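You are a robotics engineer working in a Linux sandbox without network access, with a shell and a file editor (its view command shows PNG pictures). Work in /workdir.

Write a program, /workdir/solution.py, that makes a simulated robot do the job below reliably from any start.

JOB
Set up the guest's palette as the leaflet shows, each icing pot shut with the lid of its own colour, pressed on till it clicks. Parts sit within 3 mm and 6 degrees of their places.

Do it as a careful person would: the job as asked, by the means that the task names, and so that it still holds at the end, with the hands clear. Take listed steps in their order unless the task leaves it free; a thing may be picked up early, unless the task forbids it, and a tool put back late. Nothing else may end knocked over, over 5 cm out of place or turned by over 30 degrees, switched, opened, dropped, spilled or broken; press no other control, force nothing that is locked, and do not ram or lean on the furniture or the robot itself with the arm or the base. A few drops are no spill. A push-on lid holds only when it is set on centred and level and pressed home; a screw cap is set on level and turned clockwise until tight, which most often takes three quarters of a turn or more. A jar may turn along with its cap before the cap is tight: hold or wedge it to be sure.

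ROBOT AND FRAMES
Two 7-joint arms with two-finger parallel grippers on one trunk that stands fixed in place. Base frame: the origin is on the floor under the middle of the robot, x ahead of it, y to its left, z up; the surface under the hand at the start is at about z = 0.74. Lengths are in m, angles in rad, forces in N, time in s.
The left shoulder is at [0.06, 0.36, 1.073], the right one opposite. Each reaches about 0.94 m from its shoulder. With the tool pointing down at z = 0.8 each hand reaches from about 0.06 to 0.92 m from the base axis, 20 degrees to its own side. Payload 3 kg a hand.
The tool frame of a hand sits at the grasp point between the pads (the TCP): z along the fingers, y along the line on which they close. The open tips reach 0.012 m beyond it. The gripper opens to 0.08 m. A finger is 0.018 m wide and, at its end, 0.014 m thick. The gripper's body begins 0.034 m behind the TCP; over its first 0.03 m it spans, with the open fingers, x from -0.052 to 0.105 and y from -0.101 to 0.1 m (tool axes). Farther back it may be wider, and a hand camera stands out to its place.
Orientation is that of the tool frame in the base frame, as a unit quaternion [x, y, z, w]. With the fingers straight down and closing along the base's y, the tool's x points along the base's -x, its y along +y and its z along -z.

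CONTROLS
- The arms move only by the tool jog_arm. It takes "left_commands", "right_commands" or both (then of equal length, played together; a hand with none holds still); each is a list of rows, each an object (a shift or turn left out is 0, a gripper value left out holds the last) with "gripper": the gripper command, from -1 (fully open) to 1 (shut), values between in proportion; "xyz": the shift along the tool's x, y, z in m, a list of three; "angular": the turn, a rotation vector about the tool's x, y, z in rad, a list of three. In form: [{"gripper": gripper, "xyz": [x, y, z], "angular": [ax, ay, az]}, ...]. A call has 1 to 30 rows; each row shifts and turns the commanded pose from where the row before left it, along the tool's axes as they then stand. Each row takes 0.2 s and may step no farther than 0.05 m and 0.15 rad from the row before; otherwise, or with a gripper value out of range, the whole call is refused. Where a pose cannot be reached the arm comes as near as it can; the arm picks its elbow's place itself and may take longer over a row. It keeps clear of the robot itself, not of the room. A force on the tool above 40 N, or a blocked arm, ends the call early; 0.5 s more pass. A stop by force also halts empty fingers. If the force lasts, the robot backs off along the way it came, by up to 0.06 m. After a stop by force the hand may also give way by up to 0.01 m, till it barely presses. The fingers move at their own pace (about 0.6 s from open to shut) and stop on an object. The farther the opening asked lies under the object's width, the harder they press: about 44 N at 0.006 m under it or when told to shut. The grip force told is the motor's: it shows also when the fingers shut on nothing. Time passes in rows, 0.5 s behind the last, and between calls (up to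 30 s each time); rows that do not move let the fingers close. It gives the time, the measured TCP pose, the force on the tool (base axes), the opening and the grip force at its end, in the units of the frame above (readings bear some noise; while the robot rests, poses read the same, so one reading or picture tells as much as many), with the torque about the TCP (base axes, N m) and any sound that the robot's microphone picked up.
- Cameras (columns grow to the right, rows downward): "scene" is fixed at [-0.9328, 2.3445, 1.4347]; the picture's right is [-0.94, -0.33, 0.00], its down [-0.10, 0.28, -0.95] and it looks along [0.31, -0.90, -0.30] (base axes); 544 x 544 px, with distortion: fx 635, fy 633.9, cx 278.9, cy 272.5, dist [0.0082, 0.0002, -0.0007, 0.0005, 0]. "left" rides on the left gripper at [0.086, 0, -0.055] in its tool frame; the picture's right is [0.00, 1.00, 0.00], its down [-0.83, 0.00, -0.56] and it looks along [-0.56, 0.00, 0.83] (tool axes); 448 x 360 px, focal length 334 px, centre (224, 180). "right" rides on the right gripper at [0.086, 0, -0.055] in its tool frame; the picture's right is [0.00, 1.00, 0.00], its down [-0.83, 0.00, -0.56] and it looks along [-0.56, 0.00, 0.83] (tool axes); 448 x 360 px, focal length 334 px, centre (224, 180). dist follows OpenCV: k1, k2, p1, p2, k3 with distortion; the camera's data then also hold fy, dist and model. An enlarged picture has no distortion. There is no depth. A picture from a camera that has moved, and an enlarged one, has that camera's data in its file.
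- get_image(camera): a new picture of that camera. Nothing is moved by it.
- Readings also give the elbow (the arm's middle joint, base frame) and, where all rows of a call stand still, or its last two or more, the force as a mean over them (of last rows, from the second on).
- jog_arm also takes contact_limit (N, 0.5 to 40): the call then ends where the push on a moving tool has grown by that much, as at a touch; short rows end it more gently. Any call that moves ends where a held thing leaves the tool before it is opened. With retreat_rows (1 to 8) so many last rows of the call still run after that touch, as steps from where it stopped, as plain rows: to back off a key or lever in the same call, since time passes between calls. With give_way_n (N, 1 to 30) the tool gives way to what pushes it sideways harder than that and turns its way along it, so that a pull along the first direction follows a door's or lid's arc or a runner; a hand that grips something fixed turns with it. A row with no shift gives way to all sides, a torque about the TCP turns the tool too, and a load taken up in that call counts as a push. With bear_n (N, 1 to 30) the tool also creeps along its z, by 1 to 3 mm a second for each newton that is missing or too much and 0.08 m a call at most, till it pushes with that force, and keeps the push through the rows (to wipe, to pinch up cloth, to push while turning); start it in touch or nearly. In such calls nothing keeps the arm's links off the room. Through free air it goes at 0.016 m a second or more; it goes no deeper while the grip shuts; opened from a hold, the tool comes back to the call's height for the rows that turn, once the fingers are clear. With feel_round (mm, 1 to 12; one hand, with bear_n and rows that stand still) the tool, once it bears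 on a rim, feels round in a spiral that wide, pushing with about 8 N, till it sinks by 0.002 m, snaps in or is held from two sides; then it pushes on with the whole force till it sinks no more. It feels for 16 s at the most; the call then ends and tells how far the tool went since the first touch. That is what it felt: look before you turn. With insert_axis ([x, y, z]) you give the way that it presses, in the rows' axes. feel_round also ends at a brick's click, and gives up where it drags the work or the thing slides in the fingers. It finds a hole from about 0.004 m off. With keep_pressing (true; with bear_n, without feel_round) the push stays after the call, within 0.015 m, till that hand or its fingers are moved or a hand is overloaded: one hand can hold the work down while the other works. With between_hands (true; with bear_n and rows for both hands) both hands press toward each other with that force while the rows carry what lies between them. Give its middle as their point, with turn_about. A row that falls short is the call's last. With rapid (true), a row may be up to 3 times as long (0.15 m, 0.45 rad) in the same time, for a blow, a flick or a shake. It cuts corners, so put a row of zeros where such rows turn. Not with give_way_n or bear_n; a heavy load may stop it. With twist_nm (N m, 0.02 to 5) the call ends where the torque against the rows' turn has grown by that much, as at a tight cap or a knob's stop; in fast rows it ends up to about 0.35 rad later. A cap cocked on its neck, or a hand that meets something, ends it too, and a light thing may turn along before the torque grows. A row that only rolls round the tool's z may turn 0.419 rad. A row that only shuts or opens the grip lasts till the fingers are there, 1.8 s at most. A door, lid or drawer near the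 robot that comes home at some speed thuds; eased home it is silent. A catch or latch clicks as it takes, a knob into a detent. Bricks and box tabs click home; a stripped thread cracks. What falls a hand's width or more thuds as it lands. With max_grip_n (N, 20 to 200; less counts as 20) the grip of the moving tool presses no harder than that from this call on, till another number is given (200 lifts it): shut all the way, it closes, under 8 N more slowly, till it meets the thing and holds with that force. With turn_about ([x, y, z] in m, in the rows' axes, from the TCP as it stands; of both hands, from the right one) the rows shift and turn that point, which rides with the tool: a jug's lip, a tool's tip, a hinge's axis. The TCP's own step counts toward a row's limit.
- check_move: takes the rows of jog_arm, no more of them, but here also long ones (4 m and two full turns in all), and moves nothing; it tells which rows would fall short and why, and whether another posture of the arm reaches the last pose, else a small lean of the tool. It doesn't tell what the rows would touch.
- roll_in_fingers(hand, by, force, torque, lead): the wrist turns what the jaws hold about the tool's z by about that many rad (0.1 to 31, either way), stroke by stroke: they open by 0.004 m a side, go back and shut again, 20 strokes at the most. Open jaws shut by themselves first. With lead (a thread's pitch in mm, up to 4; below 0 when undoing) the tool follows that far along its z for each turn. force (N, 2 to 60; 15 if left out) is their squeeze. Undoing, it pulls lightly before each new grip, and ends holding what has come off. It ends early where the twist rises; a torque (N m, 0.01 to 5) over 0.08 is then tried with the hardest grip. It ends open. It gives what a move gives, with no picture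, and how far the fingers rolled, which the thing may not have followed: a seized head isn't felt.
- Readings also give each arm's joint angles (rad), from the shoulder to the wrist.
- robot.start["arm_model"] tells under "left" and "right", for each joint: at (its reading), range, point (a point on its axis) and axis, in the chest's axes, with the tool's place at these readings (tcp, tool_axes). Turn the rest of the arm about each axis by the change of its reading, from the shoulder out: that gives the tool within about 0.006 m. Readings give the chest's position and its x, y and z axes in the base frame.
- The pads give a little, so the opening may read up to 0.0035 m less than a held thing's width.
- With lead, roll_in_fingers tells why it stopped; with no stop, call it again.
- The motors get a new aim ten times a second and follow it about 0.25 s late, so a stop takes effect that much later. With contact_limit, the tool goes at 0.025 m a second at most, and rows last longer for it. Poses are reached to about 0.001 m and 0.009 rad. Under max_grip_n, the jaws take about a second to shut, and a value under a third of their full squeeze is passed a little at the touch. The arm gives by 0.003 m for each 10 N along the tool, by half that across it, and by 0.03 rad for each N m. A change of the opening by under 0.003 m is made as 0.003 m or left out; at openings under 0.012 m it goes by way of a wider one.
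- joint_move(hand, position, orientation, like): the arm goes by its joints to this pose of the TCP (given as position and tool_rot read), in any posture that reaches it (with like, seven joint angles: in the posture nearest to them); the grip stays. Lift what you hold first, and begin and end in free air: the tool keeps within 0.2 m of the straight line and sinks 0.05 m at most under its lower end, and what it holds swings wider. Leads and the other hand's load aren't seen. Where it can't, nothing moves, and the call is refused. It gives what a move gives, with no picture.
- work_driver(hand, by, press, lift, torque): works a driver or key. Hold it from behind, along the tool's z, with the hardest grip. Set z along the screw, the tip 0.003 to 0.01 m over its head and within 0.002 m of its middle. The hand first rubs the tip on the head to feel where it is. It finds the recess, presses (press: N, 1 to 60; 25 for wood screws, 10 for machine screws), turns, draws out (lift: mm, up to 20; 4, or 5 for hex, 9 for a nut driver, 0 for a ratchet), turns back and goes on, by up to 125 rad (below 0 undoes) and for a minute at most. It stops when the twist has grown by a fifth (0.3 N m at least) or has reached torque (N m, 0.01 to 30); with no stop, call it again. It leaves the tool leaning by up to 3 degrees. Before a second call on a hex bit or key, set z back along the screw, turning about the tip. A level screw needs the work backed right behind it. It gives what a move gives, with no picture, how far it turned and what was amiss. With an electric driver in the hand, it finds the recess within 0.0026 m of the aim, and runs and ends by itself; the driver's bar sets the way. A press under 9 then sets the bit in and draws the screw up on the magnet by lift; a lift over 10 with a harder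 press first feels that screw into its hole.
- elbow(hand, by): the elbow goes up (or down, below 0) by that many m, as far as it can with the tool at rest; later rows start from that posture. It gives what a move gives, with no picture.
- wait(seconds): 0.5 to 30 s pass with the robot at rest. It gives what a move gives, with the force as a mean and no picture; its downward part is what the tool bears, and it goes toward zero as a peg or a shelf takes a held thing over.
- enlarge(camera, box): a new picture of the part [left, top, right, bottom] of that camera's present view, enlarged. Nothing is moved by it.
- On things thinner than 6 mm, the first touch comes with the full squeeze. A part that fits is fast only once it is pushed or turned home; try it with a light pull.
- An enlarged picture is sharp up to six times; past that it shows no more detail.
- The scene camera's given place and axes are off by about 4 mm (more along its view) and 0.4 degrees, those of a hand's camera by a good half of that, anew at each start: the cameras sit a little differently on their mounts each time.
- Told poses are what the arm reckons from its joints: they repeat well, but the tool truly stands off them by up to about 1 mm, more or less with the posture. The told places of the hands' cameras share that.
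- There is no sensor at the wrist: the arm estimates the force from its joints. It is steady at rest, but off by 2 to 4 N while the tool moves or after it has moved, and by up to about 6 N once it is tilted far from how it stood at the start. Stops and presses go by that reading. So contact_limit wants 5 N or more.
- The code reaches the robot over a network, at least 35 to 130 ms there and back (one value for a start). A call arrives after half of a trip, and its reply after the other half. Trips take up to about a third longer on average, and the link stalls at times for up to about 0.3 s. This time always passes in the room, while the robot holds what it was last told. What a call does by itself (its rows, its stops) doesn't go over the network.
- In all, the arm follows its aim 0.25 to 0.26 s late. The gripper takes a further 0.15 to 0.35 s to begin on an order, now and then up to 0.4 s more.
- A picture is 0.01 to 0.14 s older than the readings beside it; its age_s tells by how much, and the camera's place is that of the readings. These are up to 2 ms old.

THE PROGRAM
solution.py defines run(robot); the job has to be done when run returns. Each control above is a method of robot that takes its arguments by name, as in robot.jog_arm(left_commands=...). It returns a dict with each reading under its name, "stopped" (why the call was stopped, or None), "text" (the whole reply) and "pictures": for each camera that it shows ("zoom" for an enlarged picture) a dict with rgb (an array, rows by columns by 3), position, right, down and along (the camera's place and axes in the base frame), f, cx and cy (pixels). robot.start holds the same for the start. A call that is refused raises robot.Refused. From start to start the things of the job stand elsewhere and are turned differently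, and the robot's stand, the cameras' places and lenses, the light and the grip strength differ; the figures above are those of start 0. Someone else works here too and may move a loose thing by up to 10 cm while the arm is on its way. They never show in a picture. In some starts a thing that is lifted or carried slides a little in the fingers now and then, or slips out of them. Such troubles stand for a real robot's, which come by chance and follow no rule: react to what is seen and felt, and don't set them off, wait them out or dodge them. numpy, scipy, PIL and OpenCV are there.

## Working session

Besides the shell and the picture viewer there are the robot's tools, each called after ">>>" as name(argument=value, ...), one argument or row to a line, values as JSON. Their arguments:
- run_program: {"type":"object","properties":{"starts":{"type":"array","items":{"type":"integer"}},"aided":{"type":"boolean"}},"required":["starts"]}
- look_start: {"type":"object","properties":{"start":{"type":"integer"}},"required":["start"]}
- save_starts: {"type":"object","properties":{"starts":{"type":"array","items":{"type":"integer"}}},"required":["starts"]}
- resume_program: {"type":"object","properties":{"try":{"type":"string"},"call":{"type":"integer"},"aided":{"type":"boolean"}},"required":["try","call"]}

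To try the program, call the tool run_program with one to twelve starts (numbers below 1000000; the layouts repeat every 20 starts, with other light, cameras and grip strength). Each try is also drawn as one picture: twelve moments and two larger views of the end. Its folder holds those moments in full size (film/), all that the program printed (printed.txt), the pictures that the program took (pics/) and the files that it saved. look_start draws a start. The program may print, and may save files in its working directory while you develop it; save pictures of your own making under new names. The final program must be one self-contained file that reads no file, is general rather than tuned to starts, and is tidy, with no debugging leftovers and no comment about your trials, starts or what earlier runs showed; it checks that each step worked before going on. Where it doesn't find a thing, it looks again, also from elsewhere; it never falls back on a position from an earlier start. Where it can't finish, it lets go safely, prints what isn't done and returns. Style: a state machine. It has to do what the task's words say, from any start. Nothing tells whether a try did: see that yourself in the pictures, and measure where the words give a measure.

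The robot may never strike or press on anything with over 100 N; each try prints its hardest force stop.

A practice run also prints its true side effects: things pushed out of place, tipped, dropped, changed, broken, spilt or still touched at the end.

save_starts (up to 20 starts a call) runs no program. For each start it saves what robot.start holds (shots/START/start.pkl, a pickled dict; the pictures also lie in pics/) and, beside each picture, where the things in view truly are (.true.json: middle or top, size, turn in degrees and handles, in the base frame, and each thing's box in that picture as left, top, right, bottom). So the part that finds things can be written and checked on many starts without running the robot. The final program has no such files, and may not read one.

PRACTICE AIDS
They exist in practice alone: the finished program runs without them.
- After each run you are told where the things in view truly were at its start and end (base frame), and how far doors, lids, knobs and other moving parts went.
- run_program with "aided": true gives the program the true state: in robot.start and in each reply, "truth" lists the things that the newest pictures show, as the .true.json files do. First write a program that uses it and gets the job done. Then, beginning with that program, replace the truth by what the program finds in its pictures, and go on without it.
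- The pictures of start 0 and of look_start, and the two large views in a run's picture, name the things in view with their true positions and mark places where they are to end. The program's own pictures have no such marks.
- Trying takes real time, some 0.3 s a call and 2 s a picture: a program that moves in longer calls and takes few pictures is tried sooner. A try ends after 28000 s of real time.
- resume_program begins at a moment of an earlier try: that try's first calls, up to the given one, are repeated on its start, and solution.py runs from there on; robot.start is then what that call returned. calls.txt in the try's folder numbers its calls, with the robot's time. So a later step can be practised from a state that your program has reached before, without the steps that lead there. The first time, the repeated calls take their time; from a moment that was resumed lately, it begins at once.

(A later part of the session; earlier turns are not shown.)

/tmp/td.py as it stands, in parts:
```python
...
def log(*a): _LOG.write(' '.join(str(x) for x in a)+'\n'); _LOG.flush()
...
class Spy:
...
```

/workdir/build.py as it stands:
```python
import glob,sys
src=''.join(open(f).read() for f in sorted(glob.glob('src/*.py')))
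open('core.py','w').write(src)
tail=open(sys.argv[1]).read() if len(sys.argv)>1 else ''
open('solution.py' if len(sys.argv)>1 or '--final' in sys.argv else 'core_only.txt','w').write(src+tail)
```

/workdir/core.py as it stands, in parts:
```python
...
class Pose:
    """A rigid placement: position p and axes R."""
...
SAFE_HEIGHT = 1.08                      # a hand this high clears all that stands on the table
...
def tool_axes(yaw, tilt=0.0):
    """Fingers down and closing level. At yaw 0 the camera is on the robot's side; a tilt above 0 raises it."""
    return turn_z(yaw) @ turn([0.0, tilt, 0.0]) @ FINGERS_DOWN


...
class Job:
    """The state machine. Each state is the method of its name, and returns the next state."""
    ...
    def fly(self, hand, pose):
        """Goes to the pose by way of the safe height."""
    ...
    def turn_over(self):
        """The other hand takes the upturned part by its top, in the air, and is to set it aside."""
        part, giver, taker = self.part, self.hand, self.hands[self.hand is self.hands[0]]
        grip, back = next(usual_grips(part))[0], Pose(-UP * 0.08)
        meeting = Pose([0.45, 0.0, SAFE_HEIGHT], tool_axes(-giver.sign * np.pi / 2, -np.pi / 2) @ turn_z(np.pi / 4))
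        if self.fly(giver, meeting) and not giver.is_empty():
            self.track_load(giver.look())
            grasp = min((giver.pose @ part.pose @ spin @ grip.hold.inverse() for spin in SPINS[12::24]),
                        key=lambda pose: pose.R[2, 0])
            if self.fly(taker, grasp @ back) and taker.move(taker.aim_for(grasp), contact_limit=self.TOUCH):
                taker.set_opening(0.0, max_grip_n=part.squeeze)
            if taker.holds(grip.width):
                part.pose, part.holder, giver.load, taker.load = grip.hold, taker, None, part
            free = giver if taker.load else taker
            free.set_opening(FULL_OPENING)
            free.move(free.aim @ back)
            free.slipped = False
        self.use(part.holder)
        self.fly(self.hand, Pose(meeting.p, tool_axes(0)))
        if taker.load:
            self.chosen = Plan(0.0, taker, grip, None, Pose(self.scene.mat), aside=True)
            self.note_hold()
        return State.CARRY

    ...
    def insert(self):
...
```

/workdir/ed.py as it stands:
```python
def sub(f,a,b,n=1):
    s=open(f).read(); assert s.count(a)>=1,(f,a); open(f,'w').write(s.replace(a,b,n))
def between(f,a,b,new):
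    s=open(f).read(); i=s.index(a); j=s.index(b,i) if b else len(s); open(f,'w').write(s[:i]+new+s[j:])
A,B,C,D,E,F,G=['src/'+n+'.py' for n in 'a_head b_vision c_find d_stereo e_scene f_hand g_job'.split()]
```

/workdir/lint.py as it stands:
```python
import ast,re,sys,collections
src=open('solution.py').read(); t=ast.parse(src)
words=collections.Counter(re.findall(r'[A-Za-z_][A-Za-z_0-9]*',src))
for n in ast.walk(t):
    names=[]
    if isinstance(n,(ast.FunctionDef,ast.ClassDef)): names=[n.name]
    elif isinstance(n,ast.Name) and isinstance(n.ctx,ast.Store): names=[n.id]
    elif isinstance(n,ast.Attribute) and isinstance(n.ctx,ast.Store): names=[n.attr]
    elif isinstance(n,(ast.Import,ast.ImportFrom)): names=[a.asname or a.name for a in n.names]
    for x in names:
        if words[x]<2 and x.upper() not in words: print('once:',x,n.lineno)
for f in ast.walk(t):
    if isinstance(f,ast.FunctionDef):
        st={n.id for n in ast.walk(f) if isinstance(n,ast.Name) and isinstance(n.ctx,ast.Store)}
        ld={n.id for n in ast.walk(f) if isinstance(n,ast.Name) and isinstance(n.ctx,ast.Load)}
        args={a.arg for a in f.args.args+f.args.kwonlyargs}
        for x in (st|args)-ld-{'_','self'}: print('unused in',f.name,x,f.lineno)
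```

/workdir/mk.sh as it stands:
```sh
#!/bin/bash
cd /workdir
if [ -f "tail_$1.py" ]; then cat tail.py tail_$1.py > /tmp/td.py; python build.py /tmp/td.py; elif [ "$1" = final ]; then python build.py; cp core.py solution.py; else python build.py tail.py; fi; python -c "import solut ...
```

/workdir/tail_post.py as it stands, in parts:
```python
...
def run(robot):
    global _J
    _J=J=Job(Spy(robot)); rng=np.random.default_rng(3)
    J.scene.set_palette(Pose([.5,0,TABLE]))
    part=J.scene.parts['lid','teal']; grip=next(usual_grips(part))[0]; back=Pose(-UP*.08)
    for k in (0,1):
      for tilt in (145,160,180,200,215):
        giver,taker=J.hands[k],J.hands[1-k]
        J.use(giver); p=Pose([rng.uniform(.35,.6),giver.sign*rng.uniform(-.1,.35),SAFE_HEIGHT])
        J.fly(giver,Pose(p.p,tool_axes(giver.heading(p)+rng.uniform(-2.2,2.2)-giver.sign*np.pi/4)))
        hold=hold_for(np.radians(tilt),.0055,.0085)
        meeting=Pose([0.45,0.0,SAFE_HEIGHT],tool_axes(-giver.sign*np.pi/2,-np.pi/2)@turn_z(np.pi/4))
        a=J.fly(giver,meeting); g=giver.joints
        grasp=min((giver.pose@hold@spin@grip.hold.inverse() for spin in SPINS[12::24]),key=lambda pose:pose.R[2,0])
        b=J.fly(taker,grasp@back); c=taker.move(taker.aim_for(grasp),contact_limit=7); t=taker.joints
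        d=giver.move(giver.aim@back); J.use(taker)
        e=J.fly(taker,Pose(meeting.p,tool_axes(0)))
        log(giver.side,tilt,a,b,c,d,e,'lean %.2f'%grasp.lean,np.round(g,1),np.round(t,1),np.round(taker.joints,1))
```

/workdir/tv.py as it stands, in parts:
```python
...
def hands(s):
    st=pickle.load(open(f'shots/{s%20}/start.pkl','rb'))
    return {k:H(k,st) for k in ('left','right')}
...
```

```bash
cd /workdir && tail -32 runs/031_start58/log.txt | cut -c1-200; for s in 69 64; do n=$(grep -m1 REFUSED runs/031_start$s/log.txt | awk '{print $2}'); grep -B3 -A6 -m1 REFUSED runs/031_start$s/log.txt | cut -c1-160; awk -v n=$n '$1>=n-8 && $1<=n+12' runs/031_start$s/joints.txt; done
```

```text
[745 1104s 1381r] search yellow lid right
  pal#750 True seatmove [0.9, 0.4] sup 0.77/267 err [1.0, 1.1, 0.0] tilt 0.0/0 
  found [351.7, 72.7, 762.9] err [0.5, 1.7, -0.1] tilt 90.1/90
[769 1144s 1427r] plan yellow lid right
  plan right cost 3.34 tilt 90 yaw 66 68 lean 90 50 at [351.7, 72.7, 762.9] aside [352.0, 70.7, 757.6] grip [2.0, 0.0, 5.5] open 0.011
[770 1144s 1432r] approach yellow lid right
  seen err [1.0, 2.1, -0.4] tilt 90.3/90
[773 1153s 1439r] grasp yellow lid right
  hold#778 by [0.0, 0.0, 0.0] w 0.0454 f 28.8 err [1.9, 2.2, -0.5] tilt 90.3/90
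[779 1162s 1449r] carry yellow lid right
[780 1164s 1453r] aim yellow lid right
  load#782 kept by [0.0, 0.0, 0.0] 0.0deg kin err [0.6, 0.9, -2.0] tilt 49.8/49 err [0.6, 0.9, -2.0] tilt 49.8/49
  pal#782 True seatmove [-0.9, -0.5] sup 0.88/80 err [-0.0, 0.3, 0.0] tilt 0.0/0 miss [-200.4, 189.2, 29.1]
[783 1168s 1461r] insert yellow lid right
  left -2.5 F [0.2, -0.9, 5.5] w 0.0454
[784 1171s 1464r] release yellow lid right
[786 1174s 1467r] search yellow lid right
  pal#791 True seatmove [0.8, 0.3] sup 0.78/260 err [0.9, 1.0, 0.0] tilt 0.0/0 
  found [349.9, 64.9, 740.0] err [0.9, 1.9, 0.5] tilt 0.0/0
[810 1211s 1506r] plan yellow lid right
  plan right cost 0.04 tilt 0 yaw 60 60 lean 0 0 at [349.9, 64.9, 740.0] aside False grip [0.0, 0.0, 14.3] open 0.013
[811 1211s 1508r] approach yellow lid right
  seen err [0.7, 2.0, 0.5] tilt 0.0/0
[814 1219s 1514r] grasp yellow lid right
PRINT The yellow lid is not between the fingers as it should be.
[821 1229s 1523r] search yellow lid right
  pal#826 True seatmove [-0.1, -0.1] sup 0.74/275 err [0.9, 1.0, 0.0] tilt 0.0/0 
  found [408.7, 114.4, 740.0] err [0.7, 1.4, 0.5] tilt 0.0/0
PRINT SKIPPED yellow lid is in place
[845 1268s 1563r] withdraw None right
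PRINT Not done: yellow lid, white shaker, black shaker, red brush, blue brush.
end 847 1276.8 1569.2773447036743
[565 849s 1052r] carry green lid right
[565 849s 1052r] turn_over green lid right
  load#569 kept by [0.0, 0.0, 0.0] 0.0deg kin err [0.2, 1.0, -0.2] tilt 97.2/97 err [0.2, 1.0, -0.2] tilt 97.2/97
  REFUSED 580 joint_move it found no way there; nothing moved
  hold#583 by [-2.3, -0.1, 0.0] w 0.0452 f 31.4 err [-0.9, -0.4, 1.1] tilt 0.4/1
[583 888s 1112r] carry green lid left
[584 891s 1117r] aim green lid left
  load#586 kept by [0.0, 0.0, 0.0] 0.0deg kin err [-0.9, -0.3, 1.0] tilt 0.1/0 err [-0.9, -0.3, 1.0] tilt 0.1/0
  pal#586 True seatmove [-3.2, 0.2] sup 0.94/34 err [-1.3, 0.4, 0.0] tilt 0.0/0 miss [32.6, 282.1, 10.2]
[587 895s 1123r] insert green lid left
572 jog_arm left [0.4393, 0.0985, 1.0687] [1.421, -0.405, -1.223, 2.698, 1.74, 1.183, -3.454]
573 jog_arm left [0.4489, 0.0196, 1.0802] [1.634, -0.236, -1.22, 2.592, 1.988, 1.21, -3.463]
574 jog_arm left [0.448, 0.0195, 1.0794] [1.634, -0.234, -1.22, 2.594, 1.988, 1.213, -3.47]
575 jog_arm right [0.4504, 0.0001, 1.0806] [1.855, -0.354, -1.368, 2.496, 1.765, 0.998, -1.785]
576 jog_arm right [0.4494, -0.0791, 1.0799] [1.555, -0.503, -1.264, 2.597, 1.529, 0.997, -1.719]
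577 jog_arm right [0.4497, -0.0794, 1.0799] [1.557, -0.501, -1.265, 2.595, 1.527, 0.998, -1.719]
578 joint_move right [0.2803, -0.6005, 1.0996] [-0.827, -0.738, 0.0, 2.662, -0.003, 1.213, -0.824]
579 jog_arm left [0.449, 0.0194, 1.0797] [1.634, -0.23, -1.222, 2.592, 1.988, 1.215, -3.466]
581 joint_move left [0.4503, -0.0003, 1.0799] [2.461, -1.0, -1.319, 2.039, -0.96, 1.51, 1.41]
584 jog_arm left [0.5137, -0.0016, 0.7941] [2.684, -1.248, -1.909, 1.983, -1.393, 1.141, 1.433]
587 jog_arm left [0.5142, -0.0016, 0.7683] [2.709, -1.279, -1.957, 1.962, -1.428, 1.112, 1.438]
588 jog_arm left [0.5151, -0.0015, 0.756] [2.719, -1.293, -1.977, 1.95, -1.443, 1.098, 1.442]
589 jog_arm left [0.5151, -0.0015, 0.756] [2.719, -1.293, -1.977, 1.95, -1.443, 1.098, 1.442]
590 jog_arm left [0.5152, -0.0008, 0.8154] [2.667, -1.216, -1.876, 1.993, -1.353, 1.159, 1.421]
591 jog_arm left [0.516, -0.0006, 1.0795] [2.548, -0.981, -1.435, 1.854, -0.97, 1.522, 1.29]
592 joint_move left [0.2799, 0.6001, 1.0996] [-0.822, -0.737, -0.009, 2.662, 0.0, 1.216, -0.826]
  plan right cost 4.68 tilt 0 yaw 68 30 lean 0 0 at [323.5, 262.1, 740.0] aside False grip [0.0, 0.0, 29.0] open 0.013
[245 327s 417r] approach purple pot right
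[253 344s 433r] search purple pot right
  REFUSED 255 joint_move it found no way there; nothing moved
  REFUSED 256 joint_move it found no way there; nothing moved
  SHORT 257 right hand out of reach, approached as far as the arm can: row 10 (row 10: the arm would meet the other arm; short by 0.003 m and 0.017 rad)
  SHORT 276 right hand out of reach, approached as far as the arm can: row 22 (row 22: the arm would meet the other arm; short by 0.018 m and 0.0 rad)
  SHORT 277 right hand out of reach, approached as far as the arm can: row 3 (row 3: the arm would meet the other arm; short by 0.018 m and 0.0 rad)
  found [279.4, 295.7, 740.0] err [0.4, 0.7, 0.0] tilt 0.0/0
[279 384s 486r] plan purple pot right
247 jog_arm right [0.3232, 0.2623, 0.829] [0.812, 0.754, 0.412, 1.679, -0.396, 0.798, 0.225]
250 jog_arm right [0.3235, 0.262, 0.829] [0.67, 0.806, 0.579, 1.674, -0.565, 0.833, -0.679]
253 jog_arm right [0.3236, 0.2625, 0.8291] [0.82, 0.749, 0.4, 1.681, -0.387, 0.791, 0.225]
254 jog_arm right [0.3235, 0.2619, 1.0792] [0.763, 0.438, 0.508, 1.503, -0.222, 1.258, 0.12]
257 jog_arm right [0.2115, 0.2324, 1.0803] [0.857, 0.253, 0.476, 1.735, 0.005, 1.25, 1.044]
260 jog_arm right [0.2119, 0.2327, 1.08] [0.857, 0.255, 0.476, 1.733, 0.005, 1.251, 1.042]
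261 joint_move right [0.3688, 0.1513, 1.0795] [1.059, 0.195, 0.002, 1.778, -0.12, 1.26, -0.855]
262 jog_arm right [0.3687, 0.1514, 1.0789] [1.059, 0.195, 0.002, 1.78, -0.12, 1.258, -0.853]
265 jog_arm right [0.3684, 0.1512, 1.0798] [1.059, 0.194, 0.002, 1.778, -0.12, 1.26, -0.853]
266 joint_move right [0.4273, 0.321, 1.0795] [1.031, 0.712, 0.106, 1.035, -0.159, 1.278, -2.51]
267 jog_arm right [0.4272, 0.3212, 1.0788] [1.031, 0.71, 0.106, 1.038, -0.159, 1.274, -2.508]
```

```bash
cd /workdir; cat > /tmp/e4.py <<'EOF'
import sys; sys.path.insert(0,'/workdir')
from ed import *
sub(G,'''        self.fly(self.hand, Pose(meeting.p, tool_axes(0)))
''','''        self.fly(self.hand, Pose(meeting.p, tool_axes(-self.hand.sign * 2.3)))
''')
EOF
python /tmp/e4.py; cat > tail_res.py <<'EOF'

def run(robot):
    global _J
    s=robot.start; s.setdefault('pictures',{})
    for side in ('left','right'): s['pictures'][side]=robot.get_image(camera=side)['pictures'][side]
    _J=J=Job(Spy(robot)); h=J.hands[0]; h.load=True
    log(h.joints, J.fly(h,Pose([.45,0,SAFE_HEIGHT],tool_axes(-2.3))), h.joints)
EOF
./mk.sh res; sed -i 's/e=J.fly(taker,Pose(meeting.p,tool_axes(0)))/e=J.fly(taker,Pose(meeting.p,tool_axes(-taker.sign*2.3)))/; s/(145,160,180,200,215)/(145,155,165,172,180,190,200,215)/' tail_post.py
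```

```text
(no output)
```

>>> resume_program(
  try="031_start69",
  call=579,
  aided=true,
)

```text
start 69: the program ran to its end; ended at 884 s after 4 calls; force stops 0; side effects: kit lid green is still touched; picture: runs/032_start69/film.png
truly, at the start (base frame, m): welled palette middle [0.472, -0.163, 0.757], turned -90.0 degrees; icing pot middle [0.483, 0.047, 0.757], turned -118.0 degrees; icing pot middle [0.396, 0.079, 0.757], turned 63.0 degrees; icing pot middle [0.595, 0.057, 0.757], turned -155.0 degrees; icing pot middle [0.322, 0.083, 0.757], turned -105.0 degrees; icing pot middle [0.313, 0.018, 0.757], turned 170.0 degrees; icing pot middle [0.645, -0.205, 0.757], turned -172.0 degrees; sprinkle shaker middle [0.316, -0.097, 0.77], turned -175.0 degrees; sprinkle shaker middle [0.688, 0.163, 0.77], turned -153.0 degrees; round brush middle [0.575, -0.359, 0.813], turned -90.0 degrees; flat brush middle [0.575, -0.411, 0.806], turned -90.0 degrees; pot lid middle [0.385, -0.394, 0.745], turned 64.0 degrees; pot lid middle [0.309, -0.243, 0.745], turned 161.0 degrees; pot lid middle [0.492, -0.399, 0.745], turned -68.0 degrees; pot lid middle [0.506, -0.489, 0.745], turned -79.0 degrees; pot lid middle [0.757, -0.416, 0.745], turned 119.0 degrees
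truly, at the end (base frame, m): welled palette middle [0.473, -0.163, 0.757], turned -90.0 degrees; icing pot middle [0.554, -0.189, 0.76], turned -117.0 degrees; icing pot middle [0.533, -0.249, 0.76], turned 56.0 degrees; icing pot middle [0.482, -0.283, 0.76], turned -155.0 degrees; icing pot middle [0.391, -0.143, 0.76], turned -156.0 degrees; sprinkle shaker middle [0.316, -0.097, 0.77], turned -175.0 degrees; sprinkle shaker middle [0.688, 0.163, 0.77], turned -153.0 degrees; round brush middle [0.575, -0.359, 0.813], turned -90.0 degrees; flat brush middle [0.575, -0.411, 0.806], turned -90.0 degrees; pot lid middle [0.386, -0.394, 0.745], turned 63.0 degrees; pot lid middle [0.309, -0.243, 0.745], turned 161.0 degrees; pot lid middle [0.451, 0.001, 1.068], turned -85.0 degrees; pot lid middle [0.391, -0.143, 0.775], turned -100.0 degrees; roof biscuit middle [0.325, -0.611, 0.744], turned -88.0 degrees; roof biscuit middle [0.412, -0.609, 0.744], turned -92.0 degrees; wall biscuit middle [0.487, -0.61, 0.778], turned -90.0 degrees
```

```bash
cd /workdir && cat runs/032*/log.txt; ./mk.sh post
```

```text
[1.634, -0.23, -1.222, 2.592, 1.988, 1.215, -3.466] True [0.82, -0.056, -0.075, 2.114, -0.003, 1.086, -1.555]
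```

>>> run_program(
  starts=[69],
  aided=true,
)

```text
start 69: the program ran to its end; ended at 537 s after 228 calls; force stops 0; side effects: none; picture: runs/033_start69/film.png
truly, at the start (base frame, m): welled palette middle [0.472, -0.163, 0.757], turned -90.0 degrees; icing pot middle [0.483, 0.047, 0.757], turned -118.0 degrees; icing pot middle [0.396, 0.079, 0.757], turned 63.0 degrees; icing pot middle [0.595, 0.057, 0.757], turned -155.0 degrees; icing pot middle [0.322, 0.083, 0.757], turned -105.0 degrees; icing pot middle [0.313, 0.018, 0.757], turned 170.0 degrees; icing pot middle [0.645, -0.205, 0.757], turned -172.0 degrees; sprinkle shaker middle [0.316, -0.097, 0.77], turned -175.0 degrees; sprinkle shaker middle [0.688, 0.163, 0.77], turned -153.0 degrees; round brush middle [0.575, -0.359, 0.813], turned -90.0 degrees; flat brush middle [0.575, -0.411, 0.806], turned -90.0 degrees; pot lid middle [0.385, -0.394, 0.745], turned 64.0 degrees; pot lid middle [0.309, -0.243, 0.745], turned 161.0 degrees; pot lid middle [0.492, -0.399, 0.745], turned -68.0 degrees; pot lid middle [0.506, -0.489, 0.745], turned -79.0 degrees; pot lid middle [0.757, -0.416, 0.745], turned 119.0 degrees
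truly, at the end (base frame, m): welled palette middle [0.472, -0.163, 0.757], turned -90.0 degrees; icing pot middle [0.483, 0.047, 0.757], turned -118.0 degrees; icing pot middle [0.396, 0.079, 0.757], turned 63.0 degrees; icing pot middle [0.595, 0.057, 0.757], turned -155.0 degrees; icing pot middle [0.322, 0.083, 0.757], turned -105.0 degrees; icing pot middle [0.313, 0.018, 0.757], turned 170.0 degrees; icing pot middle [0.645, -0.205, 0.757], turned -172.0 degrees; sprinkle shaker middle [0.316, -0.097, 0.77], turned -175.0 degrees; sprinkle shaker middle [0.688, 0.163, 0.77], turned -153.0 degrees; round brush middle [0.575, -0.359, 0.813], turned -90.0 degrees; flat brush middle [0.575, -0.411, 0.806], turned -90.0 degrees; pot lid middle [0.385, -0.394, 0.745], turned 64.0 degrees; pot lid middle [0.309, -0.243, 0.745], turned 161.0 degrees; pot lid middle [0.492, -0.399, 0.745], turned -68.0 degrees; pot lid middle [0.506, -0.489, 0.745], turned -79.0 degrees; pot lid middle [0.313, -0.488, 0.745], turned 141.0 degrees
```

```bash
cd /workdir && cat runs/033*/log.txt | cut -c1-200
```

```text
left 145 True True True True True lean 1.15 [ 0.9 -0.1 -0.5  2.5  1.9  1.3 -3.3] [ 2.3 -0.8 -1.9  2.2  1.2  1.4 -1.8] [ 0.8 -0.1 -0.1  2.1 -0.   1.1 -1.6]
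left 155 True True True True True lean 1.26 [ 0.6 -0.1 -0.2  2.5  1.9  1.3 -3.3] [ 2.2 -0.7 -1.8  2.3  1.3  1.3 -1.8] [ 0.8 -0.1 -0.   2.1  0.   1.1 -1.6]
left 165 True True True True True lean 1.39 [ 1.  -0.1 -0.6  2.5  1.9  1.3 -3.3] [ 1.2  0.2 -0.9  2.4  1.8  1.8 -1.7] [ 0.9 -0.1 -0.1  2.1 -0.   1.1 -1.5]
left 172 True True True True True lean 1.47 [ 1.  -0.1 -0.5  2.5  1.9  1.3 -3.3] [ 2.  -0.5 -1.6  2.5  1.6  1.1 -1.8] [ 0.8 -0.1 -0.   2.1 -0.   1.1 -1.6]
left 180 True True True True True lean 1.57 [ 1.  -0.1 -0.5  2.5  1.9  1.3 -3.3] [ 1.1 -0.1 -0.7  2.5  1.8  1.3 -1.7] [ 0.8 -0.1 -0.1  2.1 -0.   1.1 -1.6]
left 190 True True True True True lean 1.70 [ 1.  -0.1 -0.5  2.5  1.9  1.3 -3.3] [ 1.4 -0.3 -0.9  2.6  1.9  0.9 -1.7] [ 0.8 -0.1 -0.1  2.1 -0.   1.1 -1.6]
left 200 True True True True True lean 1.82 [ 1.  -0.1 -0.6  2.5  1.9  1.3 -3.3] [ 1.7 -0.5 -1.   2.5  1.9  0.4 -1.8] [ 0.8 -0.1 -0.1  2.1  0.   1.1 -1.6]
left 215 True True True True True lean 1.99 [ 1.  -0.1 -0.6  2.5  1.9  1.3 -3.3] [ 1.2 -0.3 -0.4  2.5  2.2  0.3 -1.8] [ 0.9 -0.1 -0.1  2.1 -0.   1.1 -1.6]
right 145 True True True True True lean 1.15 [ 1.9 -0.4 -1.4  2.5  1.8  1.  -1.8] [ 0.9 -0.  -0.4  2.7  2.6  1.6 -3.6] [ 0.9 -0.1 -0.1  2.1 -0.   1.1 -1.6]
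right 155 True True True True True lean 1.27 [ 1.9 -0.4 -1.4  2.5  1.8  1.  -1.8] [ 0.9 -0.  -0.4  2.7  2.4  1.5 -3.5] [ 0.9 -0.1 -0.1  2.1 -0.   1.1 -1.6]
right 165 True True True True True lean 1.39 [ 0.5 -0.1 -0.   2.5  1.9  1.3 -1.7] [ 0.9 -0.1 -0.5  2.6  2.2  1.4 -3.5] [ 1.  -0.1 -0.2  2.1 -0.   1.1 -1.5]
right 172 True True True True True lean 1.47 [ 1.9 -0.4 -1.4  2.5  1.8  1.  -1.8] [ 2.1 -1.6 -1.4  2.5  1.4  0.  -3.6] [ 0.8 -0.1 -0.1  2.1 -0.   1.1 -1.6]
right 180 True True True True True lean 1.57 [ 1.9 -0.4 -1.4  2.5  1.8  1.  -1.8] [ 2.  -1.3 -1.4  2.6  1.   0.1 -3.1] [ 0.8 -0.1 -0.   2.1 -0.   1.1 -1.6]
right 190 True True True True True lean 1.69 [ 1.9 -0.4 -1.4  2.5  1.8  1.  -1.8] [ 1.7 -0.3 -1.3  2.5  1.6  1.1 -3.2] [ 0.8 -0.1 -0.1  2.1 -0.   1.1 -1.6]
right 200 True True True True True lean 1.81 [ 1.9 -0.4 -1.4  2.5  1.8  1.  -1.8] [ 1.8 -0.3 -1.3  2.4  1.3  1.1 -3. ] [ 0.8 -0.1 -0.1  2.1 -0.   1.1 -1.6]
right 215 True True True True True lean 1.99 [ 1.9 -0.4 -1.4  2.5  1.8  1.  -1.8] [ 2.  -0.3 -1.5  2.3  1.   1.2 -2.8] [ 0.8 -0.1 -0.1  2.1 -0.   1.1 -1.6]
```

```bash
cd /workdir; ./mk.sh final && cp solution.py final_v2.py && rm -rf src_v7 && cp -r src src_v7; awk 'length>120' solution.py; python lint.py; grep -n "open(\|pickle\|truth\|aided\|import " solution.py; wc -l solution.py; sed -n 1,45p solution.py
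```

```text
once: __matmul__ 96
once: __str__ 184
unused in edges standing 191
unused in is_reversed pose 200
unused in is_reversed views 200
unused in edges standing 348
7:import collections
8:import enum
9:import itertools
11:import cv2
12:import numpy as np
13:from scipy import ndimage
14:from scipy.interpolate import CubicSpline
15:from scipy.spatial import cKDTree
16:from scipy.spatial.transform import Rotation
1979 solution.py
"""Sets up the guest's palette: icing pots, their lids, the shakers and the brushes.

The hand cameras find every thing by fitting its known shape to the edges in the
pictures. A state machine then takes the parts one by one in the leaflet's order.
Lengths are in m, angles in rad and forces in N, unless a name says otherwise.
"""
import collections
import enum
import itertools

import cv2
import numpy as np
from scipy import ndimage
from scipy.interpolate import CubicSpline
from scipy.spatial import cKDTree
from scipy.spatial.transform import Rotation

MM = 0.001
TABLE = 0.74
BOARD = 3.5 * MM                    # thickness of the palette
UP = np.array([0.0, 0.0, 1.0])

# The leaflet: its steps in their order, and the wells in the palette's frame (mm).
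STEPS = (
    [("pot", colour) for colour in ("green", "pink", "yellow", "teal", "orange", "purple")]
    + [("lid", colour) for colour in ("teal", "orange", "purple", "green", "pink", "yellow")]
    + [("shaker", "white"), ("shaker", "black"), ("brush", "red"), ("brush", "blue")]
)
WELLS = {   # colour: x, y, outer radius, height of the rim over the table
    "yellow": (26.6, 80.7, 23.3, 14.7), "pink": (86.0, 58.5, 23.3, 14.7), "green": (120.8, 8.5, 23.3, 14.7),
    "purple": (98.1, -48.0, 23.3, 14.7), "orange": (43.1, -77.5, 23.3, 14.7), "teal": (-20.4, -82.4, 23.3, 14.7),
    "black": (39.9, 17.8, 18.5, 17.4), "white": (14.0, -29.2, 18.5, 17.4),
    "red": (-116.8, -32.7, 11.8, 33.8), "blue": (-77.7, -62.6, 10.2, 33.8),
}
OUTLINE = (
    (151.6, 10.0), (145.3, 39.7), (124.1, 71.6), (82.4, 98.5), (30.0, 111.3), (-20.0, 112.9), (-62.3, 103.5),
    (-93.6, 86.3), (-106.8, 57.4), (-98.7, 31.8), (-89.5, 16.4), (-85.2, 3.8), (-89.4, -6.9), (-102.5, -9.2),
    (-120.1, -6.0), (-138.6, -5.6), (-148.4, -11.3), (-150.8, -22.5), (-144.0, -47.6), (-120.0, -77.0),
    (-75.7, -102.7), (-20.1, -113.0), (37.9, -107.5), (95.1, -84.8), (129.1, -55.3), (146.2, -22.3),
)
THUMB_HOLE = (
    (-12.0, 31.0), (-17.9, 18.4), (-35.0, 11.5), (-51.7, 16.3), (-57.5, 28.0), (-50.5, 40.9), (-34.0, 46.8),
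    (-18.6, 42.7),
)
```

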